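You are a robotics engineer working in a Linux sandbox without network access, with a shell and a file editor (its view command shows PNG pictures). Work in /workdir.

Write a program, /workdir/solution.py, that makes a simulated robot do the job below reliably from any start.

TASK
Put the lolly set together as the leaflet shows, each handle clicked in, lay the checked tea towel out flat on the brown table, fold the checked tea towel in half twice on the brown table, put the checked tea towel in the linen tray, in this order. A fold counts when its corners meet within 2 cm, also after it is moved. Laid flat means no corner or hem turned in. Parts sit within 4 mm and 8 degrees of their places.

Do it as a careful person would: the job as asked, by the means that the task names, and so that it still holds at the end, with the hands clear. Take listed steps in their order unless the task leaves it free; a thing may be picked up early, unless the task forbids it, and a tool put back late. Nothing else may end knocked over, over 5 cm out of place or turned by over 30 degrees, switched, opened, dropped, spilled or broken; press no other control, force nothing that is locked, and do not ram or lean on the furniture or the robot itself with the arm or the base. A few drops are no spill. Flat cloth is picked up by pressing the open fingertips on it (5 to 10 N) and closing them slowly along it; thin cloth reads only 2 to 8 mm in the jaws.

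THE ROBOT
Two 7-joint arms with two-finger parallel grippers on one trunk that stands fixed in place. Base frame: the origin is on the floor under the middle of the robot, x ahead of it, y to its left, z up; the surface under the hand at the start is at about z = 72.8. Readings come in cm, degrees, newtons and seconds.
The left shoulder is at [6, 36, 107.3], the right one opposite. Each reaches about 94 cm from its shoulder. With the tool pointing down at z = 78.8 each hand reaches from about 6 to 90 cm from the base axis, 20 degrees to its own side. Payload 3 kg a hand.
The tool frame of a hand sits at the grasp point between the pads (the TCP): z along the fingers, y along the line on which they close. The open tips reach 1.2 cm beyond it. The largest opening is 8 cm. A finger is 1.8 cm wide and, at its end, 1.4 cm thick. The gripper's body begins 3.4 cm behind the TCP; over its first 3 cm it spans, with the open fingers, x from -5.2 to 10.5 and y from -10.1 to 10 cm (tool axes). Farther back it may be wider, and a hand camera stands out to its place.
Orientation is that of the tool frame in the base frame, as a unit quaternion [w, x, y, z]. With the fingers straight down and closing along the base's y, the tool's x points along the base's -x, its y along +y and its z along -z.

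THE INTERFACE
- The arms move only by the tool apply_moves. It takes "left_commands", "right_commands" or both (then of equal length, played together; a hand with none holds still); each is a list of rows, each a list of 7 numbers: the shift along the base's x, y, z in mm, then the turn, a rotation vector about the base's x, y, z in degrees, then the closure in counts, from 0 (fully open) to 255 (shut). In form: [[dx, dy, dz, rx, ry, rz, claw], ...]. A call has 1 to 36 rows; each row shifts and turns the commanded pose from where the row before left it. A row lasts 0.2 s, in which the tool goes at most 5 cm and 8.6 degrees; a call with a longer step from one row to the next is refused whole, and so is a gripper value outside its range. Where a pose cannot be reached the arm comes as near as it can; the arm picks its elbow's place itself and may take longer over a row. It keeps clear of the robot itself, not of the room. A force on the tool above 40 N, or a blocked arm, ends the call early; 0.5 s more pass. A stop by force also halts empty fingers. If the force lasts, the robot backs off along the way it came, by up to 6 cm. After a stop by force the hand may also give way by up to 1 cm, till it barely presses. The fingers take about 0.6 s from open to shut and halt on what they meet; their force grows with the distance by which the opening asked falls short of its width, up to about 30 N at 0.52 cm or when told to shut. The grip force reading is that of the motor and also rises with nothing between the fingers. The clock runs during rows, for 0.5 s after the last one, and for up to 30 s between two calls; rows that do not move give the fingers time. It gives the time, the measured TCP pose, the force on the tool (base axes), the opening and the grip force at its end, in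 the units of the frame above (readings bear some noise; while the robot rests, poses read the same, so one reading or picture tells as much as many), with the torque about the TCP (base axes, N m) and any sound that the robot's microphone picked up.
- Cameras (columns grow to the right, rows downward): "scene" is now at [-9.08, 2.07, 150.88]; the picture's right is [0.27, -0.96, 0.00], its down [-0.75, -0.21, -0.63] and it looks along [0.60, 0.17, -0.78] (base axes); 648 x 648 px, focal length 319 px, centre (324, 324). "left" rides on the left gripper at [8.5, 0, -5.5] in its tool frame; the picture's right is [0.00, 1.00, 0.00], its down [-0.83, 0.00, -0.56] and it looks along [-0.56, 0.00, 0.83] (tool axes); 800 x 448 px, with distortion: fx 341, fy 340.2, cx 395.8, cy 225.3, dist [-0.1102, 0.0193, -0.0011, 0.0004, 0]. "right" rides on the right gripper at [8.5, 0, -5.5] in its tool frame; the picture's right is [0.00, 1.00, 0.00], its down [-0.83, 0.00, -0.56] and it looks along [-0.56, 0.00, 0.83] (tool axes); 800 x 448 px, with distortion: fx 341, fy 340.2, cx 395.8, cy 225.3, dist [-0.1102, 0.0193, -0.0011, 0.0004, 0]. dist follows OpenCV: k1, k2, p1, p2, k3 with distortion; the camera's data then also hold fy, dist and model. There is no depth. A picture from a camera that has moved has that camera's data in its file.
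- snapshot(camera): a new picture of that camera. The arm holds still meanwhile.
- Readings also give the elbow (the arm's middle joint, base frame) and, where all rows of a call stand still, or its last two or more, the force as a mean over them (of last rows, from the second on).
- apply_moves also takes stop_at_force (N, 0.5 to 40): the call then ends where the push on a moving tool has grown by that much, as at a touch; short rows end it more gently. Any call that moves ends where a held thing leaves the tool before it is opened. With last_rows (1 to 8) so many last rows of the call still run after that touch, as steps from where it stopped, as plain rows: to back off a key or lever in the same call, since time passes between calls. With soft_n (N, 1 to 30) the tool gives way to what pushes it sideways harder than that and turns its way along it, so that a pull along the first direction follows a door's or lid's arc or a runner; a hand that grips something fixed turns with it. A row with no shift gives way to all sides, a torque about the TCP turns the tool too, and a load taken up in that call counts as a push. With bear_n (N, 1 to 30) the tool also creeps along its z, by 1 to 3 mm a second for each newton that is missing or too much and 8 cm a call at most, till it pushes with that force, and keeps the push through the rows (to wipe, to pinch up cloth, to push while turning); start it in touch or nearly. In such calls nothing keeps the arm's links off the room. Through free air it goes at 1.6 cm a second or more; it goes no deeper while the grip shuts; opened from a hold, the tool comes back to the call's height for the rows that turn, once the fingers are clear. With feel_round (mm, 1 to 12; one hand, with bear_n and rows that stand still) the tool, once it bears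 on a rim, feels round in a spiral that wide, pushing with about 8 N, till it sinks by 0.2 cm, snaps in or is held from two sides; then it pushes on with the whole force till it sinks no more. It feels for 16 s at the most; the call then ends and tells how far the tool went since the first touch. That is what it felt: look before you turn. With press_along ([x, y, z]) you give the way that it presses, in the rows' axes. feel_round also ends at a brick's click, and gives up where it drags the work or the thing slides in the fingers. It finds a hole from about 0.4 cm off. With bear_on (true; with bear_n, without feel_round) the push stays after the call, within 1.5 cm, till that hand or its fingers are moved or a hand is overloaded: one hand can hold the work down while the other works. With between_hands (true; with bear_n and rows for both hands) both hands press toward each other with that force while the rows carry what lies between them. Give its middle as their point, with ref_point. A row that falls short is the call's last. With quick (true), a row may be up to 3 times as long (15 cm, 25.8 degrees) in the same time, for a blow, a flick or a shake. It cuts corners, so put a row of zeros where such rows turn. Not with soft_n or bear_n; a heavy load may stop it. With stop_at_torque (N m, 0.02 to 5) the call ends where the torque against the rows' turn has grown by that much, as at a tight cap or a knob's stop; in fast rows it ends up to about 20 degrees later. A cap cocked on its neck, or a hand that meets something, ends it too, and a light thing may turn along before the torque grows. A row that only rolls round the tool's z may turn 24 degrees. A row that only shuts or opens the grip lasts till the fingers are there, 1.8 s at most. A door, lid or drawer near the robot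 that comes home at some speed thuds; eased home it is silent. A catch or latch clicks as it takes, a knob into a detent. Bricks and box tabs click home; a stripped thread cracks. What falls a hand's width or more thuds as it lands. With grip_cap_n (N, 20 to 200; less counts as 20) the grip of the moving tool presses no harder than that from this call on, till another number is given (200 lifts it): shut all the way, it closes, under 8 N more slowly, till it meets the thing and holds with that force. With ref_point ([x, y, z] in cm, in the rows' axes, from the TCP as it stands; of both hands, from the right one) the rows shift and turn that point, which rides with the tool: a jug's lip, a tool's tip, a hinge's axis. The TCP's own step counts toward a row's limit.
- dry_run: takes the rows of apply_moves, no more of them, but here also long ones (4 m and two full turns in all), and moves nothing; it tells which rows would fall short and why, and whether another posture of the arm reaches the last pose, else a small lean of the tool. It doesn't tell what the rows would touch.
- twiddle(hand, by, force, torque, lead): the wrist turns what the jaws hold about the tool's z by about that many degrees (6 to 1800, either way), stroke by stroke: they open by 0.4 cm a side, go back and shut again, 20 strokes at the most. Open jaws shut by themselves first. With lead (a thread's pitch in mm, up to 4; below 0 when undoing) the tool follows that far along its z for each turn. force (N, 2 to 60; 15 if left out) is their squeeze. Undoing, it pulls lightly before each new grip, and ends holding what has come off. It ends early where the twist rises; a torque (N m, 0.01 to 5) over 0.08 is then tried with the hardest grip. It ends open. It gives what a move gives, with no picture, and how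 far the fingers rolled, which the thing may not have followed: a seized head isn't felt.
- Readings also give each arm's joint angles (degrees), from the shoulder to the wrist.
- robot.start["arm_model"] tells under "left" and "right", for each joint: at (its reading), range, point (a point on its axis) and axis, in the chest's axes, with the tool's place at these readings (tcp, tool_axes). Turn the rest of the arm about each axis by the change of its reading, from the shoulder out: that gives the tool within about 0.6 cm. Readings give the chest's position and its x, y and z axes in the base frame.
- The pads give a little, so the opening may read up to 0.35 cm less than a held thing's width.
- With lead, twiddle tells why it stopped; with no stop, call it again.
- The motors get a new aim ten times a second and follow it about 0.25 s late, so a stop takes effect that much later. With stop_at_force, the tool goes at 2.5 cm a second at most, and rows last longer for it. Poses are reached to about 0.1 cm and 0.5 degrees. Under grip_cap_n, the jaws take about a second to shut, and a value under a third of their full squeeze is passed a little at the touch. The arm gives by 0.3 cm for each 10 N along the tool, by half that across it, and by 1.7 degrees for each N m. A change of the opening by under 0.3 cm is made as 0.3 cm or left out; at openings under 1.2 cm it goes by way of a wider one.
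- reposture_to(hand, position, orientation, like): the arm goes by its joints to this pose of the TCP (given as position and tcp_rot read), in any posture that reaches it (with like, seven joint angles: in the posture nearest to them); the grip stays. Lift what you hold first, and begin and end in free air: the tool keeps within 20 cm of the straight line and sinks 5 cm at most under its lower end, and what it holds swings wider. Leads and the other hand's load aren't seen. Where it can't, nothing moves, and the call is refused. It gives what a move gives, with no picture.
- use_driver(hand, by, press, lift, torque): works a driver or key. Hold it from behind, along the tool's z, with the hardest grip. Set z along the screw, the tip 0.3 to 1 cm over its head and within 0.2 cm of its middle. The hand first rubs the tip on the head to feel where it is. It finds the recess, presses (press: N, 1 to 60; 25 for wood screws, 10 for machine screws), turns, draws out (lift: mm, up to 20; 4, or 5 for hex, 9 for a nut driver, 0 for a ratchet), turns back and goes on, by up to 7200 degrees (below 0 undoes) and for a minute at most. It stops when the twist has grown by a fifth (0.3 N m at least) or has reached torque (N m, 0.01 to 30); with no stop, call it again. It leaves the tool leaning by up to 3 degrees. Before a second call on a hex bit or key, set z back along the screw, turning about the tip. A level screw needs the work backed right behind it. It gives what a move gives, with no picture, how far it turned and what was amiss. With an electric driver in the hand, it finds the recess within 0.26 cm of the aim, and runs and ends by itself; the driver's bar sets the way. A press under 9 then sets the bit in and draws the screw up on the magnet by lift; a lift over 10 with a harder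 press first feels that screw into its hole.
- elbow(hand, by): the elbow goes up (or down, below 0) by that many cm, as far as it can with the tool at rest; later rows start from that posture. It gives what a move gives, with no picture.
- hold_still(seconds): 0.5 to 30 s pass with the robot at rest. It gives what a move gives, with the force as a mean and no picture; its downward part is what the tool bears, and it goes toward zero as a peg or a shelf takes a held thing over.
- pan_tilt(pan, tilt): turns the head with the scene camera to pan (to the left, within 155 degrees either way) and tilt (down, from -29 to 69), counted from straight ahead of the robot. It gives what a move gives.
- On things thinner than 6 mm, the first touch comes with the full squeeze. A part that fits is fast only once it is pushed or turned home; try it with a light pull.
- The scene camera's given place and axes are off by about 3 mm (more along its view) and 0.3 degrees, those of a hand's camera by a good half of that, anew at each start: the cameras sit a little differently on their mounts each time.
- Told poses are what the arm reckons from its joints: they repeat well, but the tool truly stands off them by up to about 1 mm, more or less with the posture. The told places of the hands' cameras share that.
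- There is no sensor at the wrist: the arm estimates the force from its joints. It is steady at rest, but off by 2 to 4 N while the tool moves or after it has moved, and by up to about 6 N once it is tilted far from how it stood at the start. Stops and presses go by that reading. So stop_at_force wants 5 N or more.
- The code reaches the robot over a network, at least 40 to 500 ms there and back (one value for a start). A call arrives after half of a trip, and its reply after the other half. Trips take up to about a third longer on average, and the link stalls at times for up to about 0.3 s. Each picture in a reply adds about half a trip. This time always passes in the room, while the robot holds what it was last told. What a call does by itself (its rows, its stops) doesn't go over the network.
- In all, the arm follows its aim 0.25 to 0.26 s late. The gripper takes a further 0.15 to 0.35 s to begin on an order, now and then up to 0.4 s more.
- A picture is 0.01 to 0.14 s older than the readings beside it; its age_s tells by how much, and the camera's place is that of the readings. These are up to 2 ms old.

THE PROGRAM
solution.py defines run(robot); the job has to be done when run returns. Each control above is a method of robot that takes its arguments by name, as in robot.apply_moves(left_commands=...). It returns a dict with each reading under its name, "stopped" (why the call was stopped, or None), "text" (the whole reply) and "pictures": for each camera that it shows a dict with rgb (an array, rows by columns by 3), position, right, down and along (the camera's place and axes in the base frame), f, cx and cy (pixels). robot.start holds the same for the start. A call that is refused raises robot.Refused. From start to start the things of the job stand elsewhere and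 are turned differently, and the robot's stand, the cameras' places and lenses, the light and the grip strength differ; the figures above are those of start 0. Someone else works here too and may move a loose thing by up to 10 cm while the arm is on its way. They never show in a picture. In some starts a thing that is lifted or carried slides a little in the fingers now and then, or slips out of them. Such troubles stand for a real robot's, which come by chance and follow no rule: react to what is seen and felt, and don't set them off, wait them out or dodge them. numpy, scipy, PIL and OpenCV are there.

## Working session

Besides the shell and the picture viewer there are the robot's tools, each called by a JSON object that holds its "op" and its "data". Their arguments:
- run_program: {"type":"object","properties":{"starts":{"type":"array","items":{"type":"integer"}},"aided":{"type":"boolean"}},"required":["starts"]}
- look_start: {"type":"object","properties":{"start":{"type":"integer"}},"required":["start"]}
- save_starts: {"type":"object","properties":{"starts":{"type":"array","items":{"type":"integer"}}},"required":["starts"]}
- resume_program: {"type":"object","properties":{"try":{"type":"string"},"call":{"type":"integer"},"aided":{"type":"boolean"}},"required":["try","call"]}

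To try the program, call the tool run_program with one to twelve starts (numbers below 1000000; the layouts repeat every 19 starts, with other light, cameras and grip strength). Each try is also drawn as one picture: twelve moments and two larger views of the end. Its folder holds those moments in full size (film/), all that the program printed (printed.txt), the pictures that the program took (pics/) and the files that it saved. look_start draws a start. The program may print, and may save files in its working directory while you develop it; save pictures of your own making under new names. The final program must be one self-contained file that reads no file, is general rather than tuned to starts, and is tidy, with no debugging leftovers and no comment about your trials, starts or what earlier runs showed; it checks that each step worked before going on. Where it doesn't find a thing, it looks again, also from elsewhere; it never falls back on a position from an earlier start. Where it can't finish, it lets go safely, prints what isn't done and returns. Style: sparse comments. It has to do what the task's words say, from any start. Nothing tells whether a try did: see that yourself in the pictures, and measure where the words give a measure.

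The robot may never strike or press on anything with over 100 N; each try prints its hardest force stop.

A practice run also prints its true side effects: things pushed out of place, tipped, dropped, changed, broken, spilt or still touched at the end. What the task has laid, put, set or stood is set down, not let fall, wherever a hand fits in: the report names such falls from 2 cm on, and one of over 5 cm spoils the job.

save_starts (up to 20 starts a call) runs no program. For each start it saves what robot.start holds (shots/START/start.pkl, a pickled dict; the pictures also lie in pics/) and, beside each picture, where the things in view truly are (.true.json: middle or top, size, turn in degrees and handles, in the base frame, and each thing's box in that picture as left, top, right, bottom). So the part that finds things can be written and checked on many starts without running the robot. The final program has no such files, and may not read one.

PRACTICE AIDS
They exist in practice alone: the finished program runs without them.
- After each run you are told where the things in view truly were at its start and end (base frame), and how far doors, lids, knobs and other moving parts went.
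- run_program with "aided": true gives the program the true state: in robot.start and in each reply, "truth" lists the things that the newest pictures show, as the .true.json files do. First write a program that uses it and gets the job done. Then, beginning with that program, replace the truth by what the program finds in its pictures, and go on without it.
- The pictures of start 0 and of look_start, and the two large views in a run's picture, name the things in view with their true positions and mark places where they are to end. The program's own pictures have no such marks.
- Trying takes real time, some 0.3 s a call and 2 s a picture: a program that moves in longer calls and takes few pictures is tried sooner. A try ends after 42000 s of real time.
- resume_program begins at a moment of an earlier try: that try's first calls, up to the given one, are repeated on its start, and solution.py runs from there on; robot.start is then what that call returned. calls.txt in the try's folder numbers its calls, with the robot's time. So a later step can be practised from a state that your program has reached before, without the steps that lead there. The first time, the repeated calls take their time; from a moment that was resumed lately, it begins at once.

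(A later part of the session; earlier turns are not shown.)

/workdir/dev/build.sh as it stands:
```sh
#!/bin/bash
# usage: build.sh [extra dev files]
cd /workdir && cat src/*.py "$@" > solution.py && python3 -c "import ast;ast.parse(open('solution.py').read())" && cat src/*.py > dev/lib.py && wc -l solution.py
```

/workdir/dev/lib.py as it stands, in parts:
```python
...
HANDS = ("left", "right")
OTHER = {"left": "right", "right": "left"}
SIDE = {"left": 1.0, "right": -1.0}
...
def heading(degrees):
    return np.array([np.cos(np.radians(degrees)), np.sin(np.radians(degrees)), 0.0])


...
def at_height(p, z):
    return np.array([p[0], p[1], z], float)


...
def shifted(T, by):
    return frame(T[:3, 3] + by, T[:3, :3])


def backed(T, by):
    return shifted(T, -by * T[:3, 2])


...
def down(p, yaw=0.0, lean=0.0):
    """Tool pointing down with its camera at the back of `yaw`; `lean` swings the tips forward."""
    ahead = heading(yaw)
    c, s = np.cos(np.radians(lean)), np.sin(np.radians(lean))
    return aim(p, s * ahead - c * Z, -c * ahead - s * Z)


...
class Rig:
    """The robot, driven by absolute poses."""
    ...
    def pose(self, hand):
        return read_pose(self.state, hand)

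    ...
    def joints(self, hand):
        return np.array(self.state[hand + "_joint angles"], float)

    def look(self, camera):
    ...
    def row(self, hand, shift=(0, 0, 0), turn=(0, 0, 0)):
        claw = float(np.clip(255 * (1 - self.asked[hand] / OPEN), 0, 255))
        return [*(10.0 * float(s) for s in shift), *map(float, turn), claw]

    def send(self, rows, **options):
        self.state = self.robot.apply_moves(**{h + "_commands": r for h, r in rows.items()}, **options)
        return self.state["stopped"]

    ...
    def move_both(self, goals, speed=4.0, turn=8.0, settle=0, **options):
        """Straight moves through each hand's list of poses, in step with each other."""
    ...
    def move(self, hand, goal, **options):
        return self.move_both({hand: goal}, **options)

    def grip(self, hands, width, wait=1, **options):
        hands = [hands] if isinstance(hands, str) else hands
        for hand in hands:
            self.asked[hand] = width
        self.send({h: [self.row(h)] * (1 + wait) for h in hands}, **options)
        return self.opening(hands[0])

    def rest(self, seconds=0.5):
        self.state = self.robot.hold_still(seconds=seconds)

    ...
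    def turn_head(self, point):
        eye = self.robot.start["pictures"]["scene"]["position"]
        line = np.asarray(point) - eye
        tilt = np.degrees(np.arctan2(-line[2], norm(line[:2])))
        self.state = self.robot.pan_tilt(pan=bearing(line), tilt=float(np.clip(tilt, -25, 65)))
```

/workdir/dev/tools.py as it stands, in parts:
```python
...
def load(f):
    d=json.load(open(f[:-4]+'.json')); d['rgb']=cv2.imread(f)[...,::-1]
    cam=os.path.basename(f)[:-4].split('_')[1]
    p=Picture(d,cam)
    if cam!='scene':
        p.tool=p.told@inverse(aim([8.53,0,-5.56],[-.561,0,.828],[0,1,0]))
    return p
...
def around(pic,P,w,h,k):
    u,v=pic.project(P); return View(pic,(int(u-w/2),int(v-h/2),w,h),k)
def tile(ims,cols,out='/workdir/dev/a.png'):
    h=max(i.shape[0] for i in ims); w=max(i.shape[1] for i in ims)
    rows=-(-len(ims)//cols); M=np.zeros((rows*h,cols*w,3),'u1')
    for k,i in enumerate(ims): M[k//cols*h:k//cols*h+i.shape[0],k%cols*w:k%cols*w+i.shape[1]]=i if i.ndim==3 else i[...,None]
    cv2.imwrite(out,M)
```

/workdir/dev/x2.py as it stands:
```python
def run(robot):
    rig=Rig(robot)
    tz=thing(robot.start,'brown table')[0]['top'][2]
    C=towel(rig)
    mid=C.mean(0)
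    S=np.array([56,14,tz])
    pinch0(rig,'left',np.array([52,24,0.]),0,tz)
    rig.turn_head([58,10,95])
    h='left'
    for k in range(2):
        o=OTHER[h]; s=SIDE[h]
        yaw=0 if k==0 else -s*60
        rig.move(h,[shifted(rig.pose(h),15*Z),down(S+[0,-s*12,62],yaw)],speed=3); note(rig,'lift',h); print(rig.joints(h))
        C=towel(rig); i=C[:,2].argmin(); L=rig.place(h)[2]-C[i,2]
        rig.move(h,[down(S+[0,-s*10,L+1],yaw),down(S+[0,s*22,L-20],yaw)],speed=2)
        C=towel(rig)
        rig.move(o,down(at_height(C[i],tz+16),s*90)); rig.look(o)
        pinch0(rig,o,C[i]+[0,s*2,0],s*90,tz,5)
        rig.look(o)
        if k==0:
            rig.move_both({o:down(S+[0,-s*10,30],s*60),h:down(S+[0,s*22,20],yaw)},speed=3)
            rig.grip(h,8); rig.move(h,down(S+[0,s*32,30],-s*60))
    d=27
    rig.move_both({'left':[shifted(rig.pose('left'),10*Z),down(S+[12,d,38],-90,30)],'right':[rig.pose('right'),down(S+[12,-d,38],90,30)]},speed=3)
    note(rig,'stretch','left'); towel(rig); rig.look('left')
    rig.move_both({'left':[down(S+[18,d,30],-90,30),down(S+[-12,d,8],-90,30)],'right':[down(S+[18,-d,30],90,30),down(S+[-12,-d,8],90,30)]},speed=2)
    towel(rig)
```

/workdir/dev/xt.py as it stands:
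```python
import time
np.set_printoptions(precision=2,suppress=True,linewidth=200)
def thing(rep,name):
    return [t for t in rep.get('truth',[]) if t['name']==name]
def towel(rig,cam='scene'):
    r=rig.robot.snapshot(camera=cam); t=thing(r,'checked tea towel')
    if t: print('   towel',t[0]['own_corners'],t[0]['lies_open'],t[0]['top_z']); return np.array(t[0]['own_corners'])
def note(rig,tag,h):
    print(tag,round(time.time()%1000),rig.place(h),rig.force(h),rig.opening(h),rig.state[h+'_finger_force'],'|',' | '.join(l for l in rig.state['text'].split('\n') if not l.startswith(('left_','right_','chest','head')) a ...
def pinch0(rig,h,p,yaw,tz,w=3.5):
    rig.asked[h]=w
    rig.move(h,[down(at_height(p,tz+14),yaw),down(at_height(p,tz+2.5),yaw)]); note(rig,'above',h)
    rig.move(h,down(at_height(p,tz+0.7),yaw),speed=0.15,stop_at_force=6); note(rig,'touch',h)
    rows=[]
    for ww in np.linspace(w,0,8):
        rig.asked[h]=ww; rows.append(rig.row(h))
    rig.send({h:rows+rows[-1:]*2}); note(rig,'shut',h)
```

{"op": "run_program", "data": {"starts": [3], "aided": true}}

```text
start 3: the program ran to its end; ended at 77 s after 37 calls; force stops 0; side effects: none; picture: runs/006_start3/film.png
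truly, at the start (base frame, cm): lolly stand middle [63.0, -27.6, 74.4], turned -85.0 degrees; filling funnel middle [51.0, -14.8, 75.0], turned -75.0 degrees; lolly mould middle [49.4, -27.3, 75.9], turned -84.0 degrees; lolly mould middle [51.5, -33.3, 75.9], turned -75.0 degrees; lolly mould middle [51.5, -40.9, 75.9], turned -77.0 degrees; lolly handle middle [61.5, -1.7, 73.9], turned 158.0 degrees; lolly handle middle [60.4, -46.4, 73.9], turned 132.0 degrees; lolly handle middle [71.0, -12.3, 73.9], turned -178.0 degrees; checked tea towel middle [54.2, 15.1, 74.5], its own corners [[47.0, 10.7, 73.2], [54.8, 3.4, 72.3], [64.9, 24.6, 72.3], [46.8, 21.0, 74.9]], 21% lying open; brown table top [71.8, 11.7, 72.3], turned -79.0 degrees; tray top [53.4, 56.0, 72.9], turned -96.0 degrees; drying block middle [75.9, -26.7, 73.8], turned -79.0 degrees
truly, at the end (base frame, cm): 
   towel [[47.0, 10.7, 73.2], [54.8, 3.4, 72.3], [64.9, 24.6, 72.3], [46.8, 21.0, 74.9]] 0.21 78.9
above 108 [51.99 24.08 74.85] [-0.3  0.7  0.5] 3.5 0.0 | clock: 2.8
touch 116 [52.06 23.97 74.12] [1.  0.6 2.4] 3.5 0.0 | clock: 5.5 | stopped in row 9 (left hand): the force on the tool changed by as much as was asked; the commanded pose now lies on the row's line, as far along as the tool got
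shut 135 [51.99 23.97 74.07] [ 1.9 -0.6 -0.3] 0.0 20.6 | clock: 10.7
lift 146 [ 56.06   2.08 134.2 ] [ 0.4 -0.1 -1. ] 0.0 20.3 | clock: 17.3
[ 22.6  19.7  17.1  51.7  -5.7 109.3  37. ]
   towel [[47.1, 10.6, 72.3], [54.8, 3.4, 72.3], [65.3, 24.9, 72.3], [46.7, 23.1, 74.1]] 0.23 78.3
   towel [[47.1, 10.6, 72.3], [54.8, 3.4, 72.3], [65.3, 24.9, 72.3], [46.7, 23.1, 74.1]] 0.23 78.3
above 156 [47.13 12.67 74.87] [ 0.3  1.5 -0.9] 5.0 0.0 | clock: 28.4
touch 165 [47.1  12.59 73.8 ] [0.9 1.  0.6] 5.0 0.0 | clock: 31.6 | stopped in row 12 (right hand): the force on the tool changed by as much as was asked; the commanded pose now lies on the row's line, as far along as the tool got
shut 177 [47.05 12.59 73.82] [1.2 1.3 1.2] 0.63 0.4 | clock: 35.3 | stopped in row 7 (right hand): the held thing left the tool; the commanded pose is now the measured one
lift 214 [ 56.03   9.16 131.51] [ 1.4  0.6 -0.4] 8.01 0.1 | clock: 47.8 | left hand out of reach, approached as far as the arm can: row 19 (row 19: the arm would meet the other arm; short by 1.8 cm and 0.0 degrees)
[ 13.8   5.9  15.9  75.1  -1.8  99.2 -30.5]
   towel [[48.2, 2.0, 96.5], [50.9, 3.7, 76.0], [64.7, 22.9, 72.3], [46.6, 8.8, 72.3]] 0.21 103.7
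   towel [[48.2, 2.0, 96.4], [50.8, 3.7, 75.9], [64.7, 22.9, 72.3], [46.6, 8.8, 72.3]] 0.21 103.7
above 233 [63.55 20.44 90.05] [-1.   0.3  1.3] 5.02 0.1 | clock: 53.7 | right hand out of reach, approached as far as the arm can: row 1 (row 1: the arm is stretched; short by 2.9 cm and 2.0 degrees)
touch 238 [63.41 20.97 86.59] [-0.8  0.3  0.2] 5.02 0.0 | clock: 59.7 | right hand out of reach, approached as far as the arm can: row 1 (row 1: the arm is stretched; short by 4.4 cm and 1.0 degrees)
shut 240 [63.4  20.96 86.56] [-0.6  0.2  0.1] 0.0 21.2 | clock: 62.7
stretch 242 [ 56.     9.24 140.15] [ 1.7  1.1 -0.4] 8.01 0.0 | clock: 64.9 | left hand out of reach, approached as far as the arm can: row 4 (row 4: the arm is stretched; short by 1.3 cm and 0.0 degrees)
   towel [[57.0, 19.8, 77.2], [50.4, 11.9, 73.7], [64.6, 22.8, 72.3], [47.6, 8.6, 73.7]] 0.2 78.5
```

View /workdir/runs/006_start3/film.png

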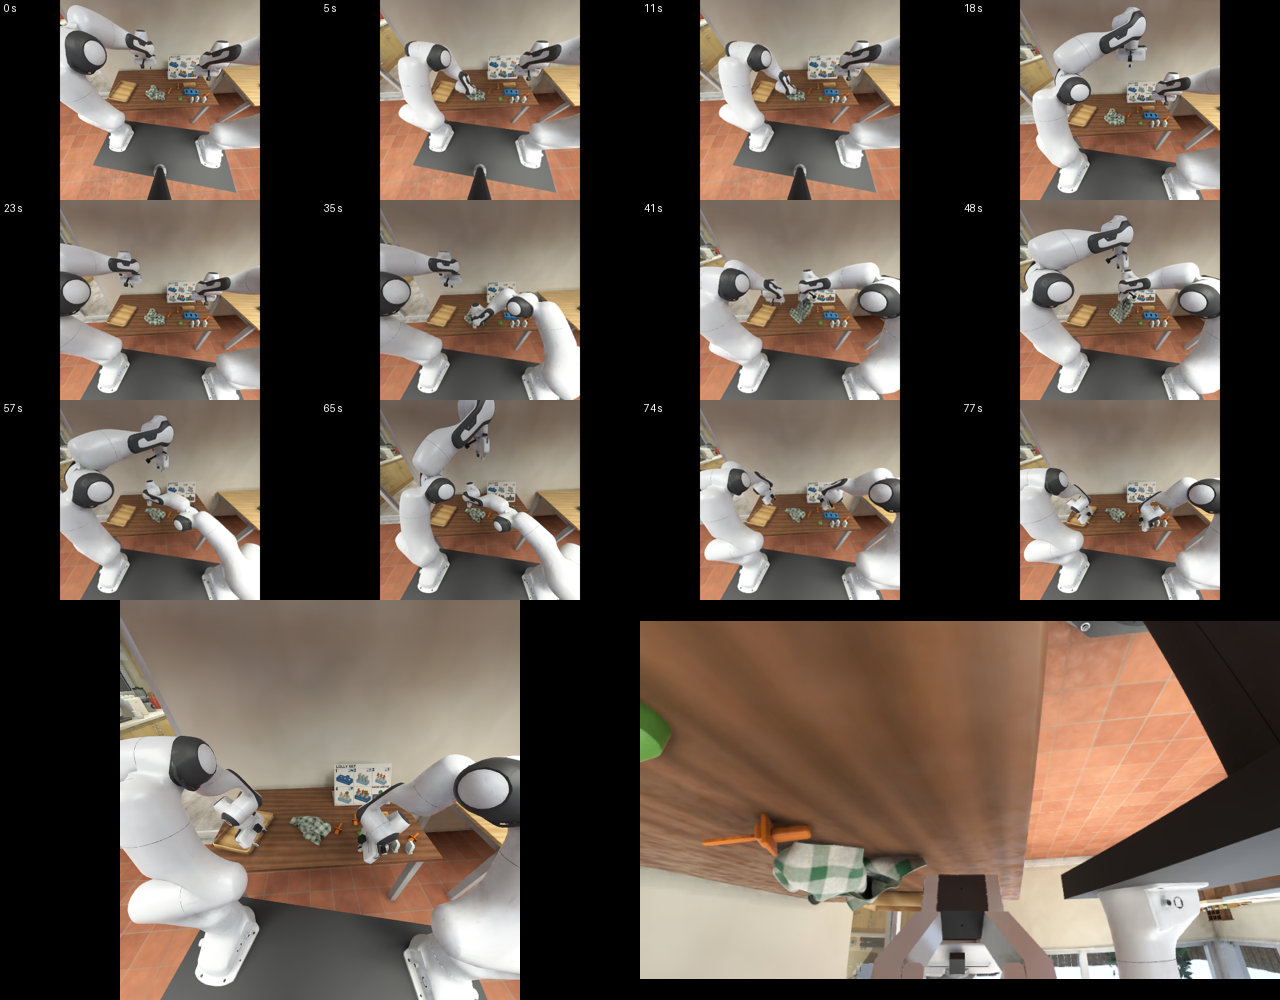

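```bash
cd /workdir && python3 - <<'EOF'
s=open('dev/xt.py').read()
s=s[:s.index('def pinch0')]+'''def pinch0(rig,h,p,yaw,tz,w=3.5,lean=0):
    rig.asked[h]=w
    rig.move(h,[down(at_height(p,tz+14),yaw,lean),down(at_height(p,tz+2.5),yaw,lean)])
    rig.move(h,down(at_height(p,tz+0.7),yaw,lean),speed=0.3,stop_at_force=6); note(rig,'touch',h)
    rows=[rig.row(h)]*3
    for ww in np.linspace(w,0,8):
        rig.asked[h]=ww; rows.append(rig.row(h))
    rig.send({h:rows+rows[-1:]*2},bear_n=7); note(rig,'shut',h)
    if rig.state['stopped']: rig.grip(h,0); note(rig,'shut2',h)
'''
open('dev/xt.py','w').write(s)
s=open('dev/x2.py').read()
s=s.replace('[56,14,tz]','[52,4,tz]').replace('[52,24,0.]','[44,13,0.]').replace("rig.move(h,down(S+[0,s*32,30],-s*60))","rig.move(h,down(S+[0,s*32,30],-s*60)); h=o")
open('dev/x2.py','w').write(s)
EOF
dev/build.sh dev/xt.py dev/x2.py
```

```text
388 solution.py
```

{"op": "run_program", "data": {"starts": [9], "aided": true}}

```text
start 9: the program crashed; ended at 0 s after 0 calls; force stops 0; side effects: none; picture: runs/007_start9/film.png
truly, at the start (base frame, cm): 
truly, at the end (base frame, cm): 
Traceback (most recent call last):
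  File "solution.py", line 364, in run
    tz=thing(robot.start,'brown table')[0]['top'][2]
       ~~~~~~~~~~~~~~~~~~~~~~~~~~~~~~~~^^^
IndexError: list index out of range
```

```bash
cd /workdir && sed -i 's/\[52,4,tz\]/[50,10,tz]/; s/\[44,13,0.\]/[55,15,0.]/' dev/x2.py && dev/build.sh dev/xt.py dev/x2.py
```

```text
388 solution.py
```

{"op": "run_program", "data": {"starts": [5], "aided": true}}

```text
start 5: the program ran to its end; ended at 66 s after 33 calls; force stops 0; side effects: du towel is still touched; picture: runs/008_start5/film.png
truly, at the start (base frame, cm): lolly stand middle [60.4, -19.5, 74.7], turned 81.0 degrees; filling funnel middle [35.9, -26.0, 75.3], turned -92.0 degrees; lolly mould middle [47.7, -21.2, 76.2], turned -92.0 degrees; lolly mould middle [43.5, -29.9, 76.2], turned -131.0 degrees; lolly mould middle [38.1, -48.9, 76.2], turned -92.0 degrees; lolly handle middle [42.8, -33.3, 74.2], turned -168.0 degrees; lolly handle middle [67.0, -39.0, 74.2], turned 25.0 degrees; lolly handle middle [59.2, -55.9, 74.2], turned 117.0 degrees; checked tea towel middle [52.1, 3.1, 74.8], its own corners [[42.5, 1.3, 72.7], [48.6, -10.2, 73.3], [64.3, 8.8, 72.7], [51.7, 16.6, 72.9]], 25% lying open; brown table top [66.9, -2.7, 72.6], turned -101.0 degrees; tray top [69.3, 44.1, 73.2], turned -117.0 degrees; drying block middle [56.3, -39.9, 74.1], turned -101.0 degrees; linen tray middle [69.3, 44.1, 74.4], turned -117.0 degrees; lolly set leaflet middle [83.8, -39.8, 85.9], turned -99.0 degrees
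truly, at the end (base frame, cm): lolly stand middle [60.4, -19.5, 74.7], turned 81.0 degrees; filling funnel middle [35.9, -26.0, 75.3], turned -92.0 degrees; lolly mould middle [47.7, -21.2, 76.2], turned -92.0 degrees; lolly mould middle [43.5, -29.9, 76.2], turned -131.0 degrees; lolly mould middle [38.1, -48.9, 76.2], turned -92.0 degrees; lolly handle middle [42.8, -33.3, 74.2], turned -168.0 degrees; lolly handle middle [59.2, -55.9, 74.2], turned 117.0 degrees; checked tea towel middle [56.1, -7.0, 74.9], its own corners [[63.5, -16.4, 76.9], [38.0, -18.1, 79.9], [55.8, -7.1, 72.7], [55.5, 13.9, 73.0]], 32% lying open; brown table top [66.9, -2.7, 72.6], turned -101.0 degrees; tray top [69.3, 44.1, 73.2], turned -117.0 degrees; drying block middle [56.3, -39.9, 74.1], turned -101.0 degrees; linen tray middle [69.3, 44.1, 74.4], turned -117.0 degrees
   towel [[42.5, 1.3, 72.7], [48.6, -10.2, 73.3], [64.3, 8.8, 72.7], [51.7, 16.6, 72.9]] 0.25 80.0
touch 340 [55.04 15.03 74.3 ] [ 0.5 -1.9  0.1] 3.48 0.0 | clock: 3.9 | stopped in row 5 (left hand): the force on the tool changed by as much as was asked; the commanded pose now lies on the row's line, as far along as the tool got
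shut 363 [55.18 15.05 74.22] [ 1.2 -0.3  7.1] 0.33 8.5 | clock: 12.5
lift 380 [ 49.89  -1.93 134.26] [ 0.6 -1.1 -1.3] 0.3 7.2 | clock: 18.7
[ 26.6  12.9  18.2  61.4  -4.4 106.8  43. ]
   towel [[48.6, -3.7, 96.7], [49.7, -10.6, 83.9], [55.0, -6.1, 99.6], [47.3, 1.8, 124.7]] 0.12 134.4
   towel [[47.2, 22.2, 72.7], [51.6, -3.3, 72.7], [55.3, 22.0, 72.7], [47.3, 33.8, 93.0]] 0.28 103.1
touch 412 [51.63 -1.33 74.13] [ 0.3 -1.   1. ] 5.0 0.0 | clock: 31.0 | stopped in row 5 (right hand): the force on the tool changed by as much as was asked; the commanded pose now lies on the row's line, as far along as the tool got
shut 422 [51.68 -1.3  74.11] [-0.5 -2.5  8.7] 0.18 41.6 | clock: 35.2
lift 451 [ 49.88  14.65 128.77] [ 1.1 -0.2 -1.9] 0.18 41.5 | clock: 45.1 | right hand out of reach, approached as far as the arm can: row 12 (row 12: the arm is stretched; short by 1.0 cm and 0.0 degrees)
[ 45.   39.8  12.6  26.6  -9.  114.2  -8.7]
   towel [[53.4, 18.0, 94.4], [49.4, 13.5, 128.7], [49.8, 17.2, 81.7], [58.7, 21.6, 72.8]] 0.15 128.7
   towel [[53.1, 18.6, 94.4], [49.3, 13.6, 128.7], [49.7, 17.4, 81.8], [59.4, 19.2, 72.8]] 0.14 128.7
touch 472 [59.36 17.25 73.85] [ 2.  -0.4  0. ] 5.03 0.0 | clock: 52.2 | stopped in row 7 (left hand): the force on the tool changed by as much as was asked; the commanded pose now lies on the row's line, as far along as the tool got
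shut 482 [59.38 17.17 73.85] [-1.   0.9  7.7] 0.0 31.7 | clock: 55.6
stretch 497 [ 61.93  37.04 110.38] [-0.2 -2.3 -0.6] 0.0 32.3 | clock: 60.2
   towel [[65.9, -14.7, 77.0], [62.1, -18.2, 109.9], [55.7, -6.9, 72.7], [55.5, 13.9, 72.8]] 0.23 111.5
   towel [[63.5, -16.4, 76.9], [38.0, -18.1, 79.9], [55.8, -7.1, 72.7], [55.5, 13.9, 73.0]] 0.32 81.5
```

```bash
cd /workdir && sed -n 12,20p runs/008_start5/calls.txt; cat > dev/x2.py <<'EOF'
def run(robot):
    rig=Rig(robot)
    tz=thing(robot.start,'brown table')[0]['top'][2]
    C=towel(rig)
    S=np.array([50,8,tz])
    rig.turn_head([58,10,100])
    rig.move('left',down(S+[0,30,30],-90,90))
    pinch0(rig,'right',C[1]+[0,2,0],90,tz,5)
    rig.move('right',[down(S+[0,-10,25],90),down(S+[0,0,78],80,90)],speed=3); note(rig,'lift','right'); print(rig.joints('right'))
    rig.rest(1); C=towel(rig); i=C[:,2].argmin()
    g=down(C[i]+2*Z,-90,90)
    rig.move('left',backed(g,12)); rig.look('left'); C=towel(rig)
    g=down(C[i]+2*Z,-90,90)
    rig.move('left',g,speed=2); rig.look('left'); rig.grip('left',0);note(rig,'grip','left'); rig.look('left')
    d=27
    def pair(c,a,d,ll,lr):
        v=d*(np.cos(np.radians(a))*Y-np.sin(np.radians(a))*Z)
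        return down(S+c+v,-90,ll),down(S+c-v,90,lr)
    def go(*pairs,**kw):
        rig.move_both({'left':[p[0] for p in pairs],'right':[p[1] for p in pairs]},**kw)
    go(pair([0,0,48],45,25,75,75),pair([8,0,42],0,26.5,60,60),speed=2)
    note(rig,'stretch','left'); note(rig,'stretch','right'); towel(rig); rig.look('left')
    go(pair([8,0,42],0,27.3,60,60),speed=.3)
    note(rig,'stretch','left'); note(rig,'stretch','right'); towel(rig)
    go(pair([12,0,28],0,26.5,60,60),pair([-6,0,12],0,26.5,60,60),speed=2)
    towel(rig)
EOF
dev/build.sh dev/xt.py dev/x2.py
```

```text
12 29.3 s apply_moves
13 31.0 s apply_moves
14 35.2 s apply_moves
15 35.2 s snapshot
16 37.9 s apply_moves
17 39.7 s apply_moves
18 41.9 s apply_moves
19 45.1 s apply_moves
20 45.2 s snapshot
387 solution.py
```

{"op": "run_program", "data": {"starts": [5], "aided": true}}

```text
start 5: the program ran to its end; ended at 41 s after 23 calls; force stops 0; side effects: lm mould1 is still touched; du towel is still touched; picture: runs/009_start5/film.png
truly, at the start (base frame, cm): lolly stand middle [60.4, -19.5, 74.7], turned 81.0 degrees; filling funnel middle [35.9, -26.0, 75.3], turned -92.0 degrees; lolly mould middle [47.7, -21.2, 76.2], turned -92.0 degrees; lolly mould middle [43.5, -29.9, 76.2], turned -131.0 degrees; lolly mould middle [38.1, -48.9, 76.2], turned -92.0 degrees; lolly handle middle [42.8, -33.3, 74.2], turned -168.0 degrees; lolly handle middle [67.0, -39.0, 74.2], turned 25.0 degrees; lolly handle middle [59.2, -55.9, 74.2], turned 117.0 degrees; checked tea towel middle [52.1, 3.1, 74.8], its own corners [[42.5, 1.3, 72.7], [48.6, -10.2, 73.3], [64.3, 8.8, 72.7], [51.7, 16.6, 72.9]], 25% lying open; brown table top [66.9, -2.7, 72.6], turned -101.0 degrees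; tray top [69.3, 44.1, 73.2], turned -117.0 degrees; drying block middle [56.3, -39.9, 74.1], turned -101.0 degrees; linen tray middle [69.3, 44.1, 74.4], turned -117.0 degrees; lolly set leaflet middle [83.8, -39.8, 85.9], turned -99.0 degrees
truly, at the end (base frame, cm): lolly stand middle [60.4, -19.5, 74.7], turned 81.0 degrees; filling funnel middle [35.9, -26.0, 75.3], turned -92.0 degrees; lolly mould middle [47.7, -21.2, 76.2], turned -92.0 degrees; lolly mould middle [42.7, -30.3, 76.2], turned -130.0 degrees; lolly mould middle [38.1, -48.9, 76.2], turned -92.0 degrees; lolly handle middle [42.7, -33.4, 74.2], turned -165.0 degrees; lolly handle middle [67.0, -39.0, 74.2], turned 25.0 degrees; lolly handle middle [59.2, -55.9, 74.2], turned 117.0 degrees; checked tea towel middle [46.1, 5.9, 79.9], its own corners [[55.9, -8.9, 72.7], [44.3, -18.3, 83.3], [53.9, 19.1, 72.7], [44.0, 34.3, 82.4]], 30% lying open; brown table top [66.9, -2.7, 72.6], turned -101.0 degrees; tray top [69.3, 44.1, 73.2], turned -117.0 degrees; drying block middle [56.3, -39.9, 74.1], turned -101.0 degrees; linen tray middle [69.3, 44.1, 74.4], turned -117.0 degrees; lolly set leaflet middle [83.8, -39.8, 85.9], turned -99.0 degrees
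   towel [[42.5, 1.3, 72.7], [48.6, -10.2, 73.3], [64.3, 8.8, 72.7], [51.7, 16.6, 72.9]] 0.25 80.0
touch 571 [48.68 -8.22 74.21] [ 0.2 -0.9  2.1] 5.0 0.1 | clock: 10.8 | stopped in row 6 (right hand): the force on the tool changed by as much as was asked; the commanded pose now lies on the row's line, as far along as the tool got
shut 584 [48.71 -8.23 74.16] [-1.5 -1.8  9.4] 0.41 44.8 | clock: 15.4
lift 608 [ 49.87   8.   150.16] [-1.1 -0.9  4. ] 0.41 44.6 | clock: 21.4
[ 24.9 -10.6  11.4  97.9  88.9  44.3 -86.2]
   towel [[48.9, 9.3, 130.8], [50.1, 9.3, 148.6], [48.8, 8.4, 110.1], [52.5, 15.4, 101.9]] 0.11 153.0
   towel [[48.9, 9.4, 130.7], [50.1, 9.3, 148.6], [48.9, 9.0, 110.1], [52.8, 15.6, 101.9]] 0.11 153.0
grip 632 [ 52.76  15.63 103.85] [ 0.  -1.6 -0.6] 0.18 44.8 | clock: 28.3
stretch 654 [ 57.98  34.44 114.57] [-1.2 -2.7  0.2] 0.18 44.8 | clock: 34.0
stretch 654 [ 58.01 -18.49 114.54] [-0.6 -0.7  3. ] 0.37 45.8 | clock: 34.0
   towel [[57.7, -9.4, 91.5], [58.0, -18.2, 112.6], [58.8, 18.5, 90.9], [58.0, 34.2, 112.3]] 0.2 117.8
stretch 660 [ 58.11  35.32 114.57] [-0.8 -3.1 -0.6] 0.18 44.8 | clock: 35.6
stretch 660 [ 57.95 -19.27 114.64] [0.2 0.5 2.4] 0.37 44.9 | clock: 35.6
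   towel [[56.7, -8.5, 92.2], [57.9, -19.0, 112.7], [58.8, 18.4, 91.6], [58.1, 35.1, 112.4]] 0.19 117.9
   towel [[55.9, -8.9, 72.7], [44.3, -18.3, 83.3], [53.9, 19.1, 72.7], [44.1, 34.3, 82.4]] 0.3 87.8
```

```bash
cd /workdir/dev && python3 -c "
from tools import *
F=sorted(glob.glob('../runs/009_start5/pics/*.png'))[3:]
S=[f for f in F if 'scene' in f]; L=[f for f in F if 'left' in f]
a=[around(load(f),[52,8,z],240,240,1.66).im for f,z in zip([S[1],S[3],S[4],S[5]],[125,100,100,82])]
b=[cv2.resize(cv2.imread(f)[:,150:650],(398,357)) for f in L]
tile(a+b,4)
"
```

```text
(no output)
```

View /workdir/dev/a.png

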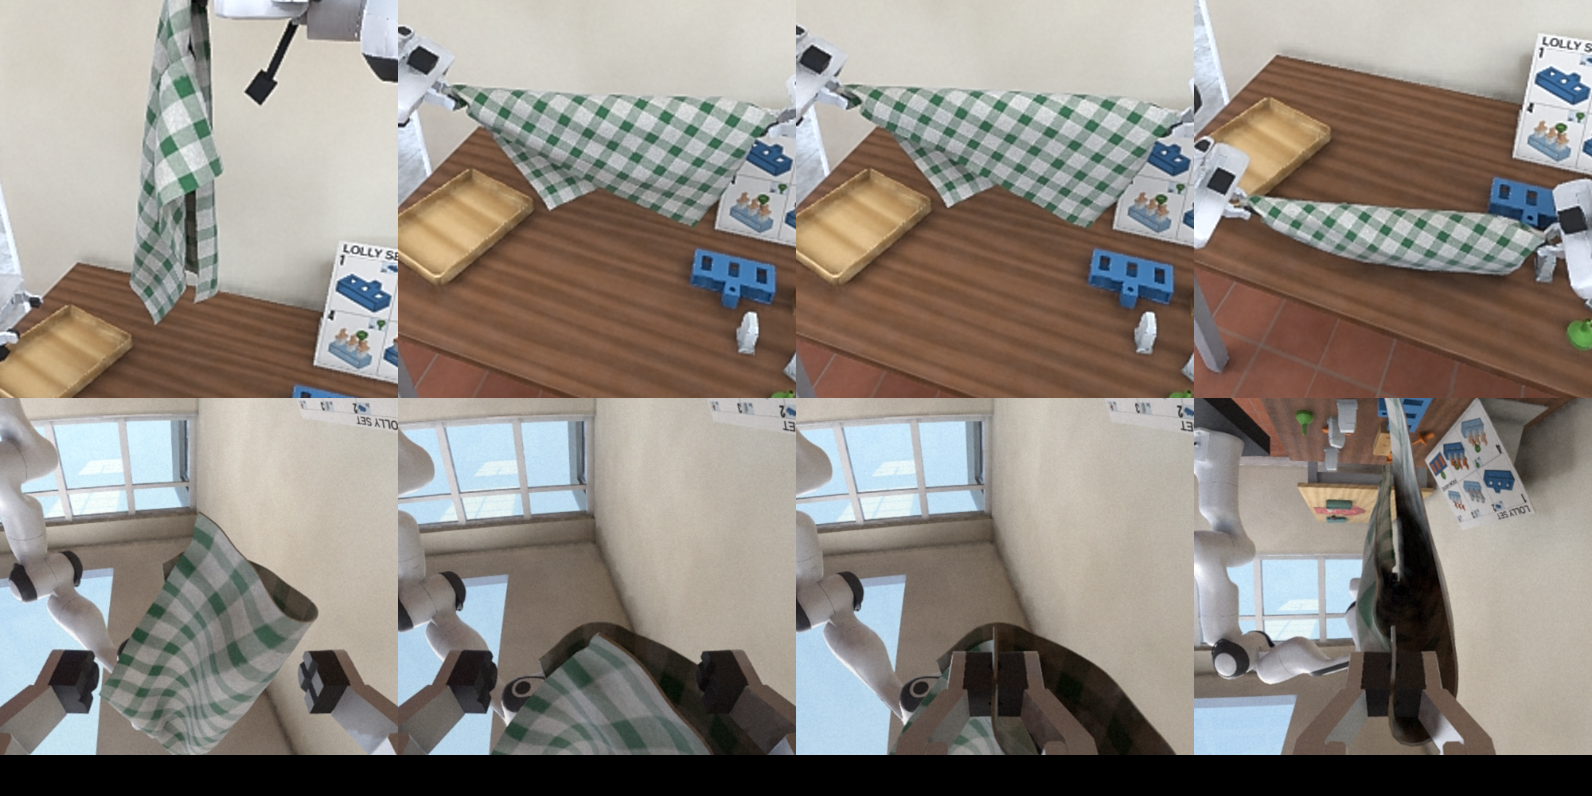

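```bash
cd /workdir && cat > dev/x2.py <<'EOF'
def run(robot):
    rig=Rig(robot); rig.asked={h:0 for h in HANDS}
    tz=72.6
    S=np.array([50,8,tz])
    rig.move_both({'right':[down(S+[-6,-26,18],90,30),down(S+[-8,-18,5],90,10)],'left':[down(S+[-6,26,14],-90,40),down(S+[-6,26,14],-90,40)]},speed=2)
    rig.grip('right',5); rig.move('right',shifted(rig.pose('right'),15*Z))
    C=towel(rig)
    pinch0(rig,'right',C[2]+[-2.2,0,0],0,tz,4)
    def go(*cs,d=12,lean=0,**kw):
        rig.move_both({h:[down(S+c+SIDE[h]*d*Y,0,lean) for c in cs] for h in HANDS},**kw)
    go([0,18,20],[10,0,40],speed=3,lean=20)
    go([25,-3,50],speed=3,lean=60); towel(rig); note(rig,'hang','left'); note(rig,'hang','right')
    go([32,-3,44],speed=2,lean=60); towel(rig); note(rig,'hang','left'); note(rig,'hang','right')
    go([10,-2,20],[-10,0,4],speed=2,lean=30); towel(rig); note(rig,'hang','left'); note(rig,'hang','right')
    rig.grip(HANDS,5); go([-16,0,6],[-10,0,30],lean=30); towel(rig)
    rig.move_both({'left':down(S+[17,5,32],0,34),'right':down(S+[0,-35,30],0,0)}); towel(rig,'left')
EOF
dev/build.sh dev/xt.py dev/x2.py
```

```text
377 solution.py
```

{"op": "resume_program", "data": {"try": "runs/009_start5", "call": 22, "aided": true}}

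```text
start 5: the program ran to its end; ended at 81 s after 19 calls; force stops 0; side effects: none; picture: runs/010_start5/film.png
truly, at the start (base frame, cm): lolly stand middle [60.4, -19.5, 74.7], turned 81.0 degrees; filling funnel middle [35.9, -26.0, 75.3], turned -92.0 degrees; lolly mould middle [47.7, -21.2, 76.2], turned -92.0 degrees; lolly mould middle [43.5, -29.9, 76.2], turned -131.0 degrees; lolly mould middle [38.1, -48.9, 76.2], turned -92.0 degrees; lolly handle middle [42.8, -33.3, 74.2], turned -168.0 degrees; lolly handle middle [67.0, -39.0, 74.2], turned 25.0 degrees; lolly handle middle [59.2, -55.9, 74.2], turned 117.0 degrees; checked tea towel middle [52.1, 3.1, 74.8], its own corners [[42.5, 1.3, 72.7], [48.6, -10.2, 73.3], [64.3, 8.8, 72.7], [51.7, 16.6, 72.9]], 25% lying open; brown table top [66.9, -2.7, 72.6], turned -101.0 degrees; tray top [69.3, 44.1, 73.2], turned -117.0 degrees; drying block middle [56.3, -39.9, 74.1], turned -101.0 degrees; linen tray middle [69.3, 44.1, 74.4], turned -117.0 degrees; lolly set leaflet middle [83.8, -39.8, 85.9], turned -99.0 degrees
truly, at the end (base frame, cm): lolly stand middle [60.4, -19.5, 74.7], turned 81.0 degrees; filling funnel middle [35.9, -26.0, 75.3], turned -92.0 degrees; lolly mould middle [47.7, -21.2, 76.2], turned -92.0 degrees; lolly mould middle [42.4, -30.3, 76.2], turned -130.0 degrees; lolly mould middle [38.1, -48.9, 76.2], turned -92.0 degrees; lolly handle middle [42.5, -33.5, 74.2], turned -163.0 degrees; lolly handle middle [67.0, -39.0, 74.2], turned 25.0 degrees; lolly handle middle [59.2, -55.9, 74.2], turned 117.0 degrees; checked tea towel middle [58.2, 8.4, 73.2], its own corners [[80.3, 16.0, 72.8], [70.4, -8.1, 72.7], [43.1, -5.7, 73.3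], [37.8, 23.2, 72.7]], 65% lying open; brown table top [66.9, -2.7, 72.6], turned -101.0 degrees; tray top [69.3, 44.1, 73.2], turned -117.0 degrees; drying block middle [56.3, -39.9, 74.1], turned -101.0 degrees; lolly set leaflet middle [83.8, -39.8, 85.9], turned -99.0 degrees; linen tray middle [69.3, 44.1, 74.4], turned -117.0 degrees
   towel [[52.9, -8.7, 72.7], [42.6, -12.4, 72.7], [58.1, 19.4, 72.7], [44.1, 34.5, 84.4]] 0.33 88.2
touch 903 [55.97 19.52 74.23] [ 0.3 -0.9  0.1] 4.03 0.0 | clock: 52.4 | stopped in row 6 (right hand): the force on the tool changed by as much as was asked; the commanded pose now lies on the row's line, as far along as the tool got
shut 917 [55.98 19.57 74.2 ] [ 0.4 -1.   7.4] 0.22 44.9 | clock: 57.5
   towel [[81.1, 18.4, 75.6], [83.9, -6.9, 73.7], [76.5, -7.0, 124.4], [75.2, 16.9, 120.4]] 0.11 124.6
hang 944 [ 75.02  17.02 122.5 ] [ 0.9 -0.5 -2.9] 0.18 45.5 | clock: 64.7
hang 944 [ 75.07  -7.02 122.63] [1.5 1.6 0.5] 0.22 45.1 | clock: 64.7
   towel [[82.8, 16.6, 72.7], [76.6, -6.6, 72.7], [83.5, -7.0, 118.2], [82.2, 16.9, 114.5]] 0.15 118.7
hang 950 [ 81.99  17.02 116.69] [-1.  -0.7 -1.5] 0.18 44.5 | clock: 66.4
hang 950 [ 81.95  -6.99 116.55] [ 0.9 -0.3 -0.2] 0.22 44.4 | clock: 66.4
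   towel [[80.3, 16.0, 72.9], [70.4, -8.1, 72.7], [42.2, -4.1, 77.4], [39.2, 20.0, 74.6]] 0.62 78.1
hang 973 [40.11 19.98 76.62] [ 0.8 -1.9 -2. ] 0.18 45.2 | clock: 73.2
hang 973 [40.05 -4.09 76.54] [1.7 0.2 1. ] 0.22 45.4 | clock: 73.2
   towel [[80.3, 16.0, 72.8], [70.4, -8.1, 72.7], [43.1, -5.7, 73.3], [37.8, 23.2, 72.7]] 0.65 76.9
   towel [[80.3, 16.0, 72.8], [70.4, -8.1, 72.7], [43.1, -5.7, 73.3], [37.8, 23.2, 72.7]] 0.65 76.9
```

```bash
cd /workdir/dev && python3 -c "
from tools import *
F=sorted(glob.glob('../runs/010_start5/pics/*.png'))[-7:]
S=[f for f in F if 'scene' in f]; L=[f for f in F if 'left' in f]
a=[around(load(f),[62,8,z],200,200,2).im for f,z in zip([S[0],S[1],S[2],S[3],S[5]],[75,105,105,82,70])]
b=[cv2.resize(cv2.imread(f)[:,176:624],(400,400)) for f in L]
tile(a+b,3)
"
```

```text
Traceback (most recent call last):
  File "<string>", line 5, in <module>
    a=[around(load(f),[62,8,z],200,200,2).im for f,z in zip([S[0],S[1],S[2],S[3],S[5]],[75,105,105,82,70])]
                                                                                 ~^^^
IndexError: list index out of range
```

View /workdir/dev/a.png

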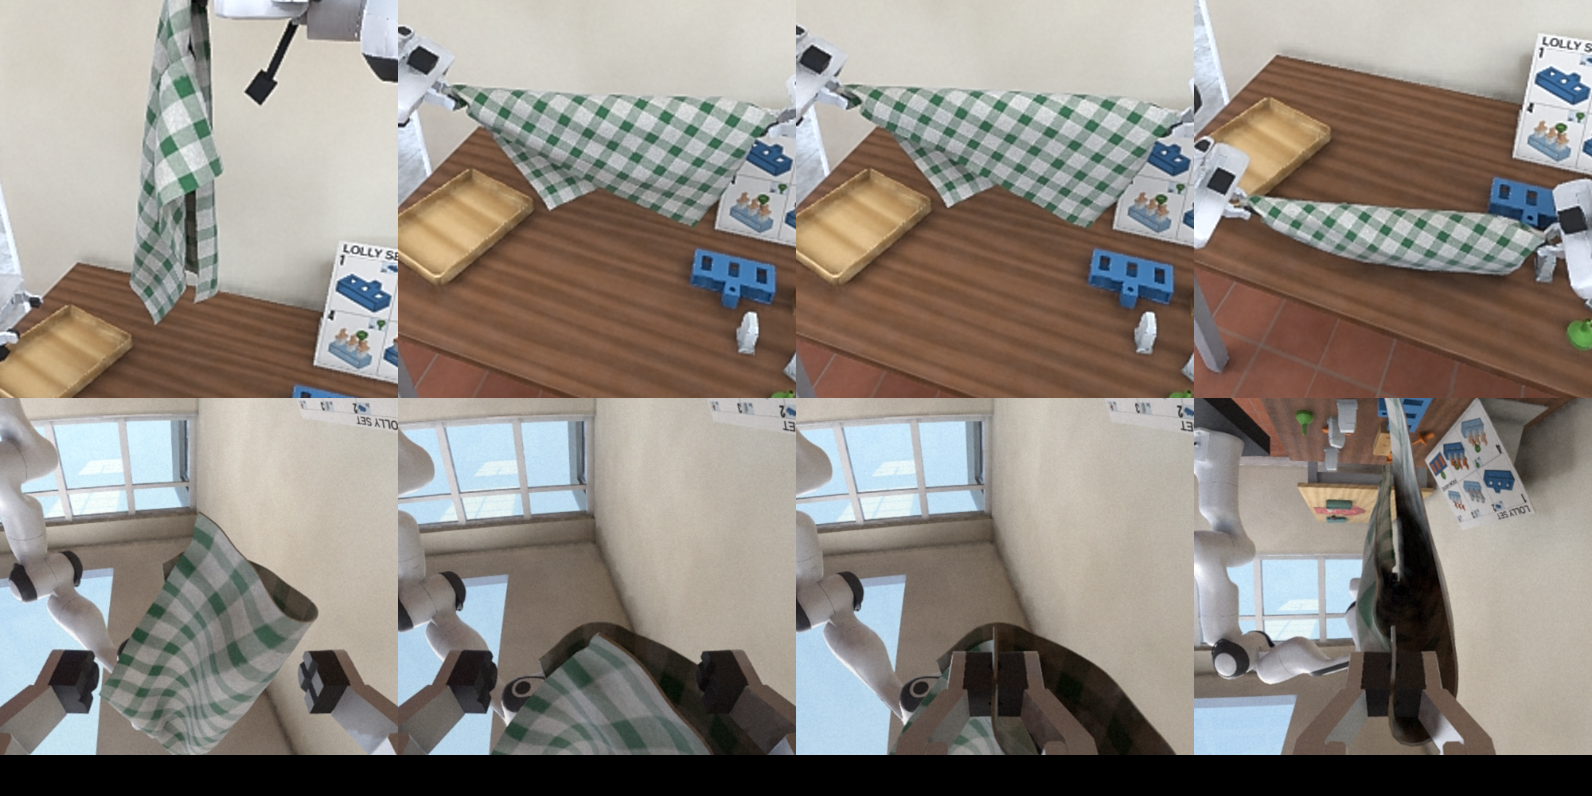

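```bash
cd /workdir/dev && rm a.png; python3 -c "
from tools import *
F=sorted(glob.glob('../runs/010_start5/pics/*.png'))[-6:]
S=[f for f in F if 'scene' in f]; L=[f for f in F if 'left' in f]
a=[around(load(f),[62,8,z],200,200,2).im for f,z in zip(S,[75,105,105,82,70])]
b=[cv2.resize(cv2.imread(f)[:,176:624],(400,400)) for f in L]
tile(a+b,3)
"
```

```text
(no output)
```

View /workdir/dev/a.png

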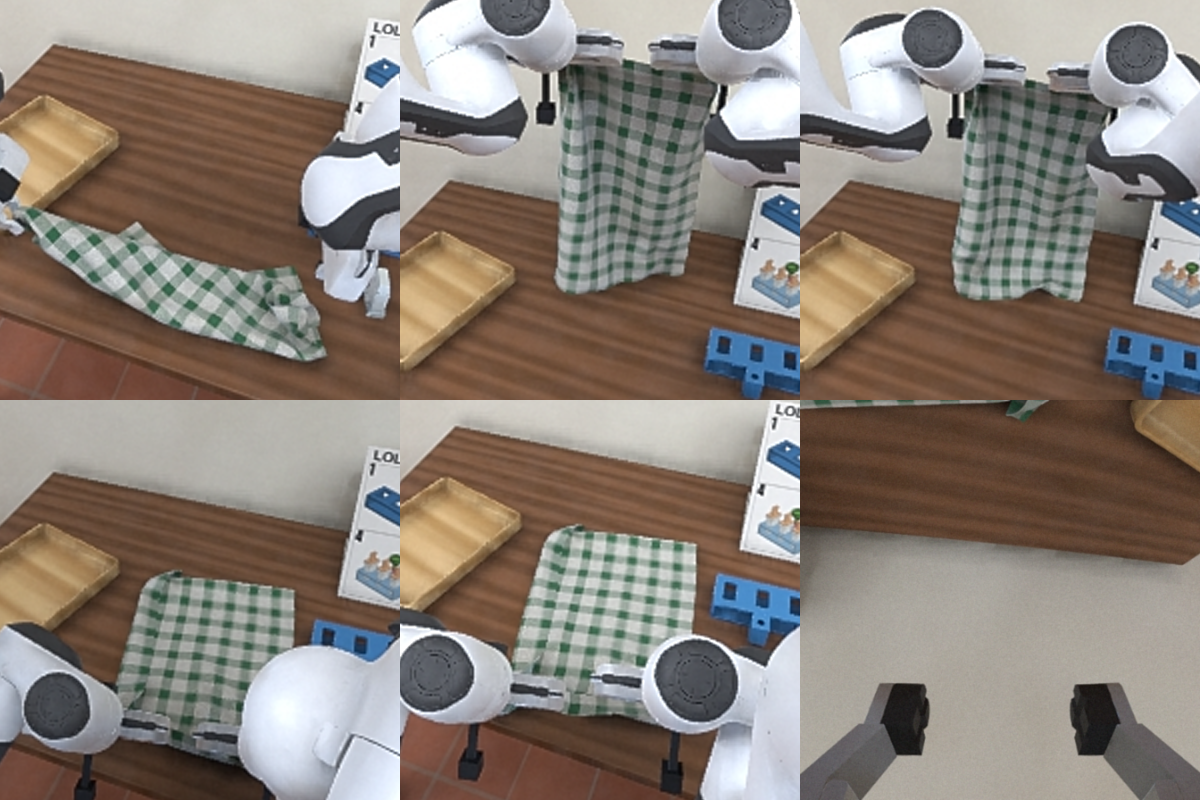

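```bash
cd /workdir && sed -n 28,34p runs/010_start5/calls.txt; cat >> dev/xt.py <<'EOF'
def top(rig,c,tz,h='left',height=38):
    o=OTHER[h]
    rig.move_both({k:shifted(rig.pose(k),15*Z) for k in HANDS})
    rig.move_both({h:down([c[0]+4,c[1],tz+height-9],0,-34) if c[0]<62 else down([c[0]-4,c[1],tz+height-9],0,-15),o:down([42,SIDE[o]*36,tz+32])}); return towel(rig,h)
EOF
cat > dev/x2.py <<'EOF'
def run(robot):
    rig=Rig(robot); rig.asked={h:0 for h in HANDS}
    tz=72.6
    S=np.array([50,8,tz])
    def go(*cs,d=13,lean=0,yaw=45,**kw):
        rig.move_both({h:[down(S+c+SIDE[h]*d*heading(79),-11-SIDE[h]*yaw,lean) for c in cs] for h in HANDS},**kw)
    go([25,-3,54],speed=3,lean=45,yaw=0); towel(rig); note(rig,'hang','left'); note(rig,'hang','right')
    go([25,-3,54],speed=3,lean=45,yaw=80); towel(rig); note(rig,'hang','left'); note(rig,'hang','right')
    go([25,-3,54],speed=3,lean=45,yaw=80,d=14); towel(rig); note(rig,'hang','left'); note(rig,'hang','right')
    go([38,-6,53],speed=2,lean=60); towel(rig); note(rig,'hang','left'); note(rig,'hang','right')
    go([20,-3,34],speed=2,lean=45);go([-8,3,8],[-12,3.5,3],speed=2,lean=20); towel(rig); note(rig,'hang','left'); note(rig,'hang','right')
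    rig.grip(HANDS,5); go([-16,4,6],lean=20,d=16)
    top(rig,[60,8],tz,height=48)
EOF
dev/build.sh dev/xt.py dev/x2.py
```

```text
28 52.4 s apply_moves
29 57.5 s apply_moves
30 62.5 s apply_moves
31 64.7 s apply_moves
32 64.8 s snapshot
33 66.4 s apply_moves
34 66.5 s snapshot
378 solution.py
```

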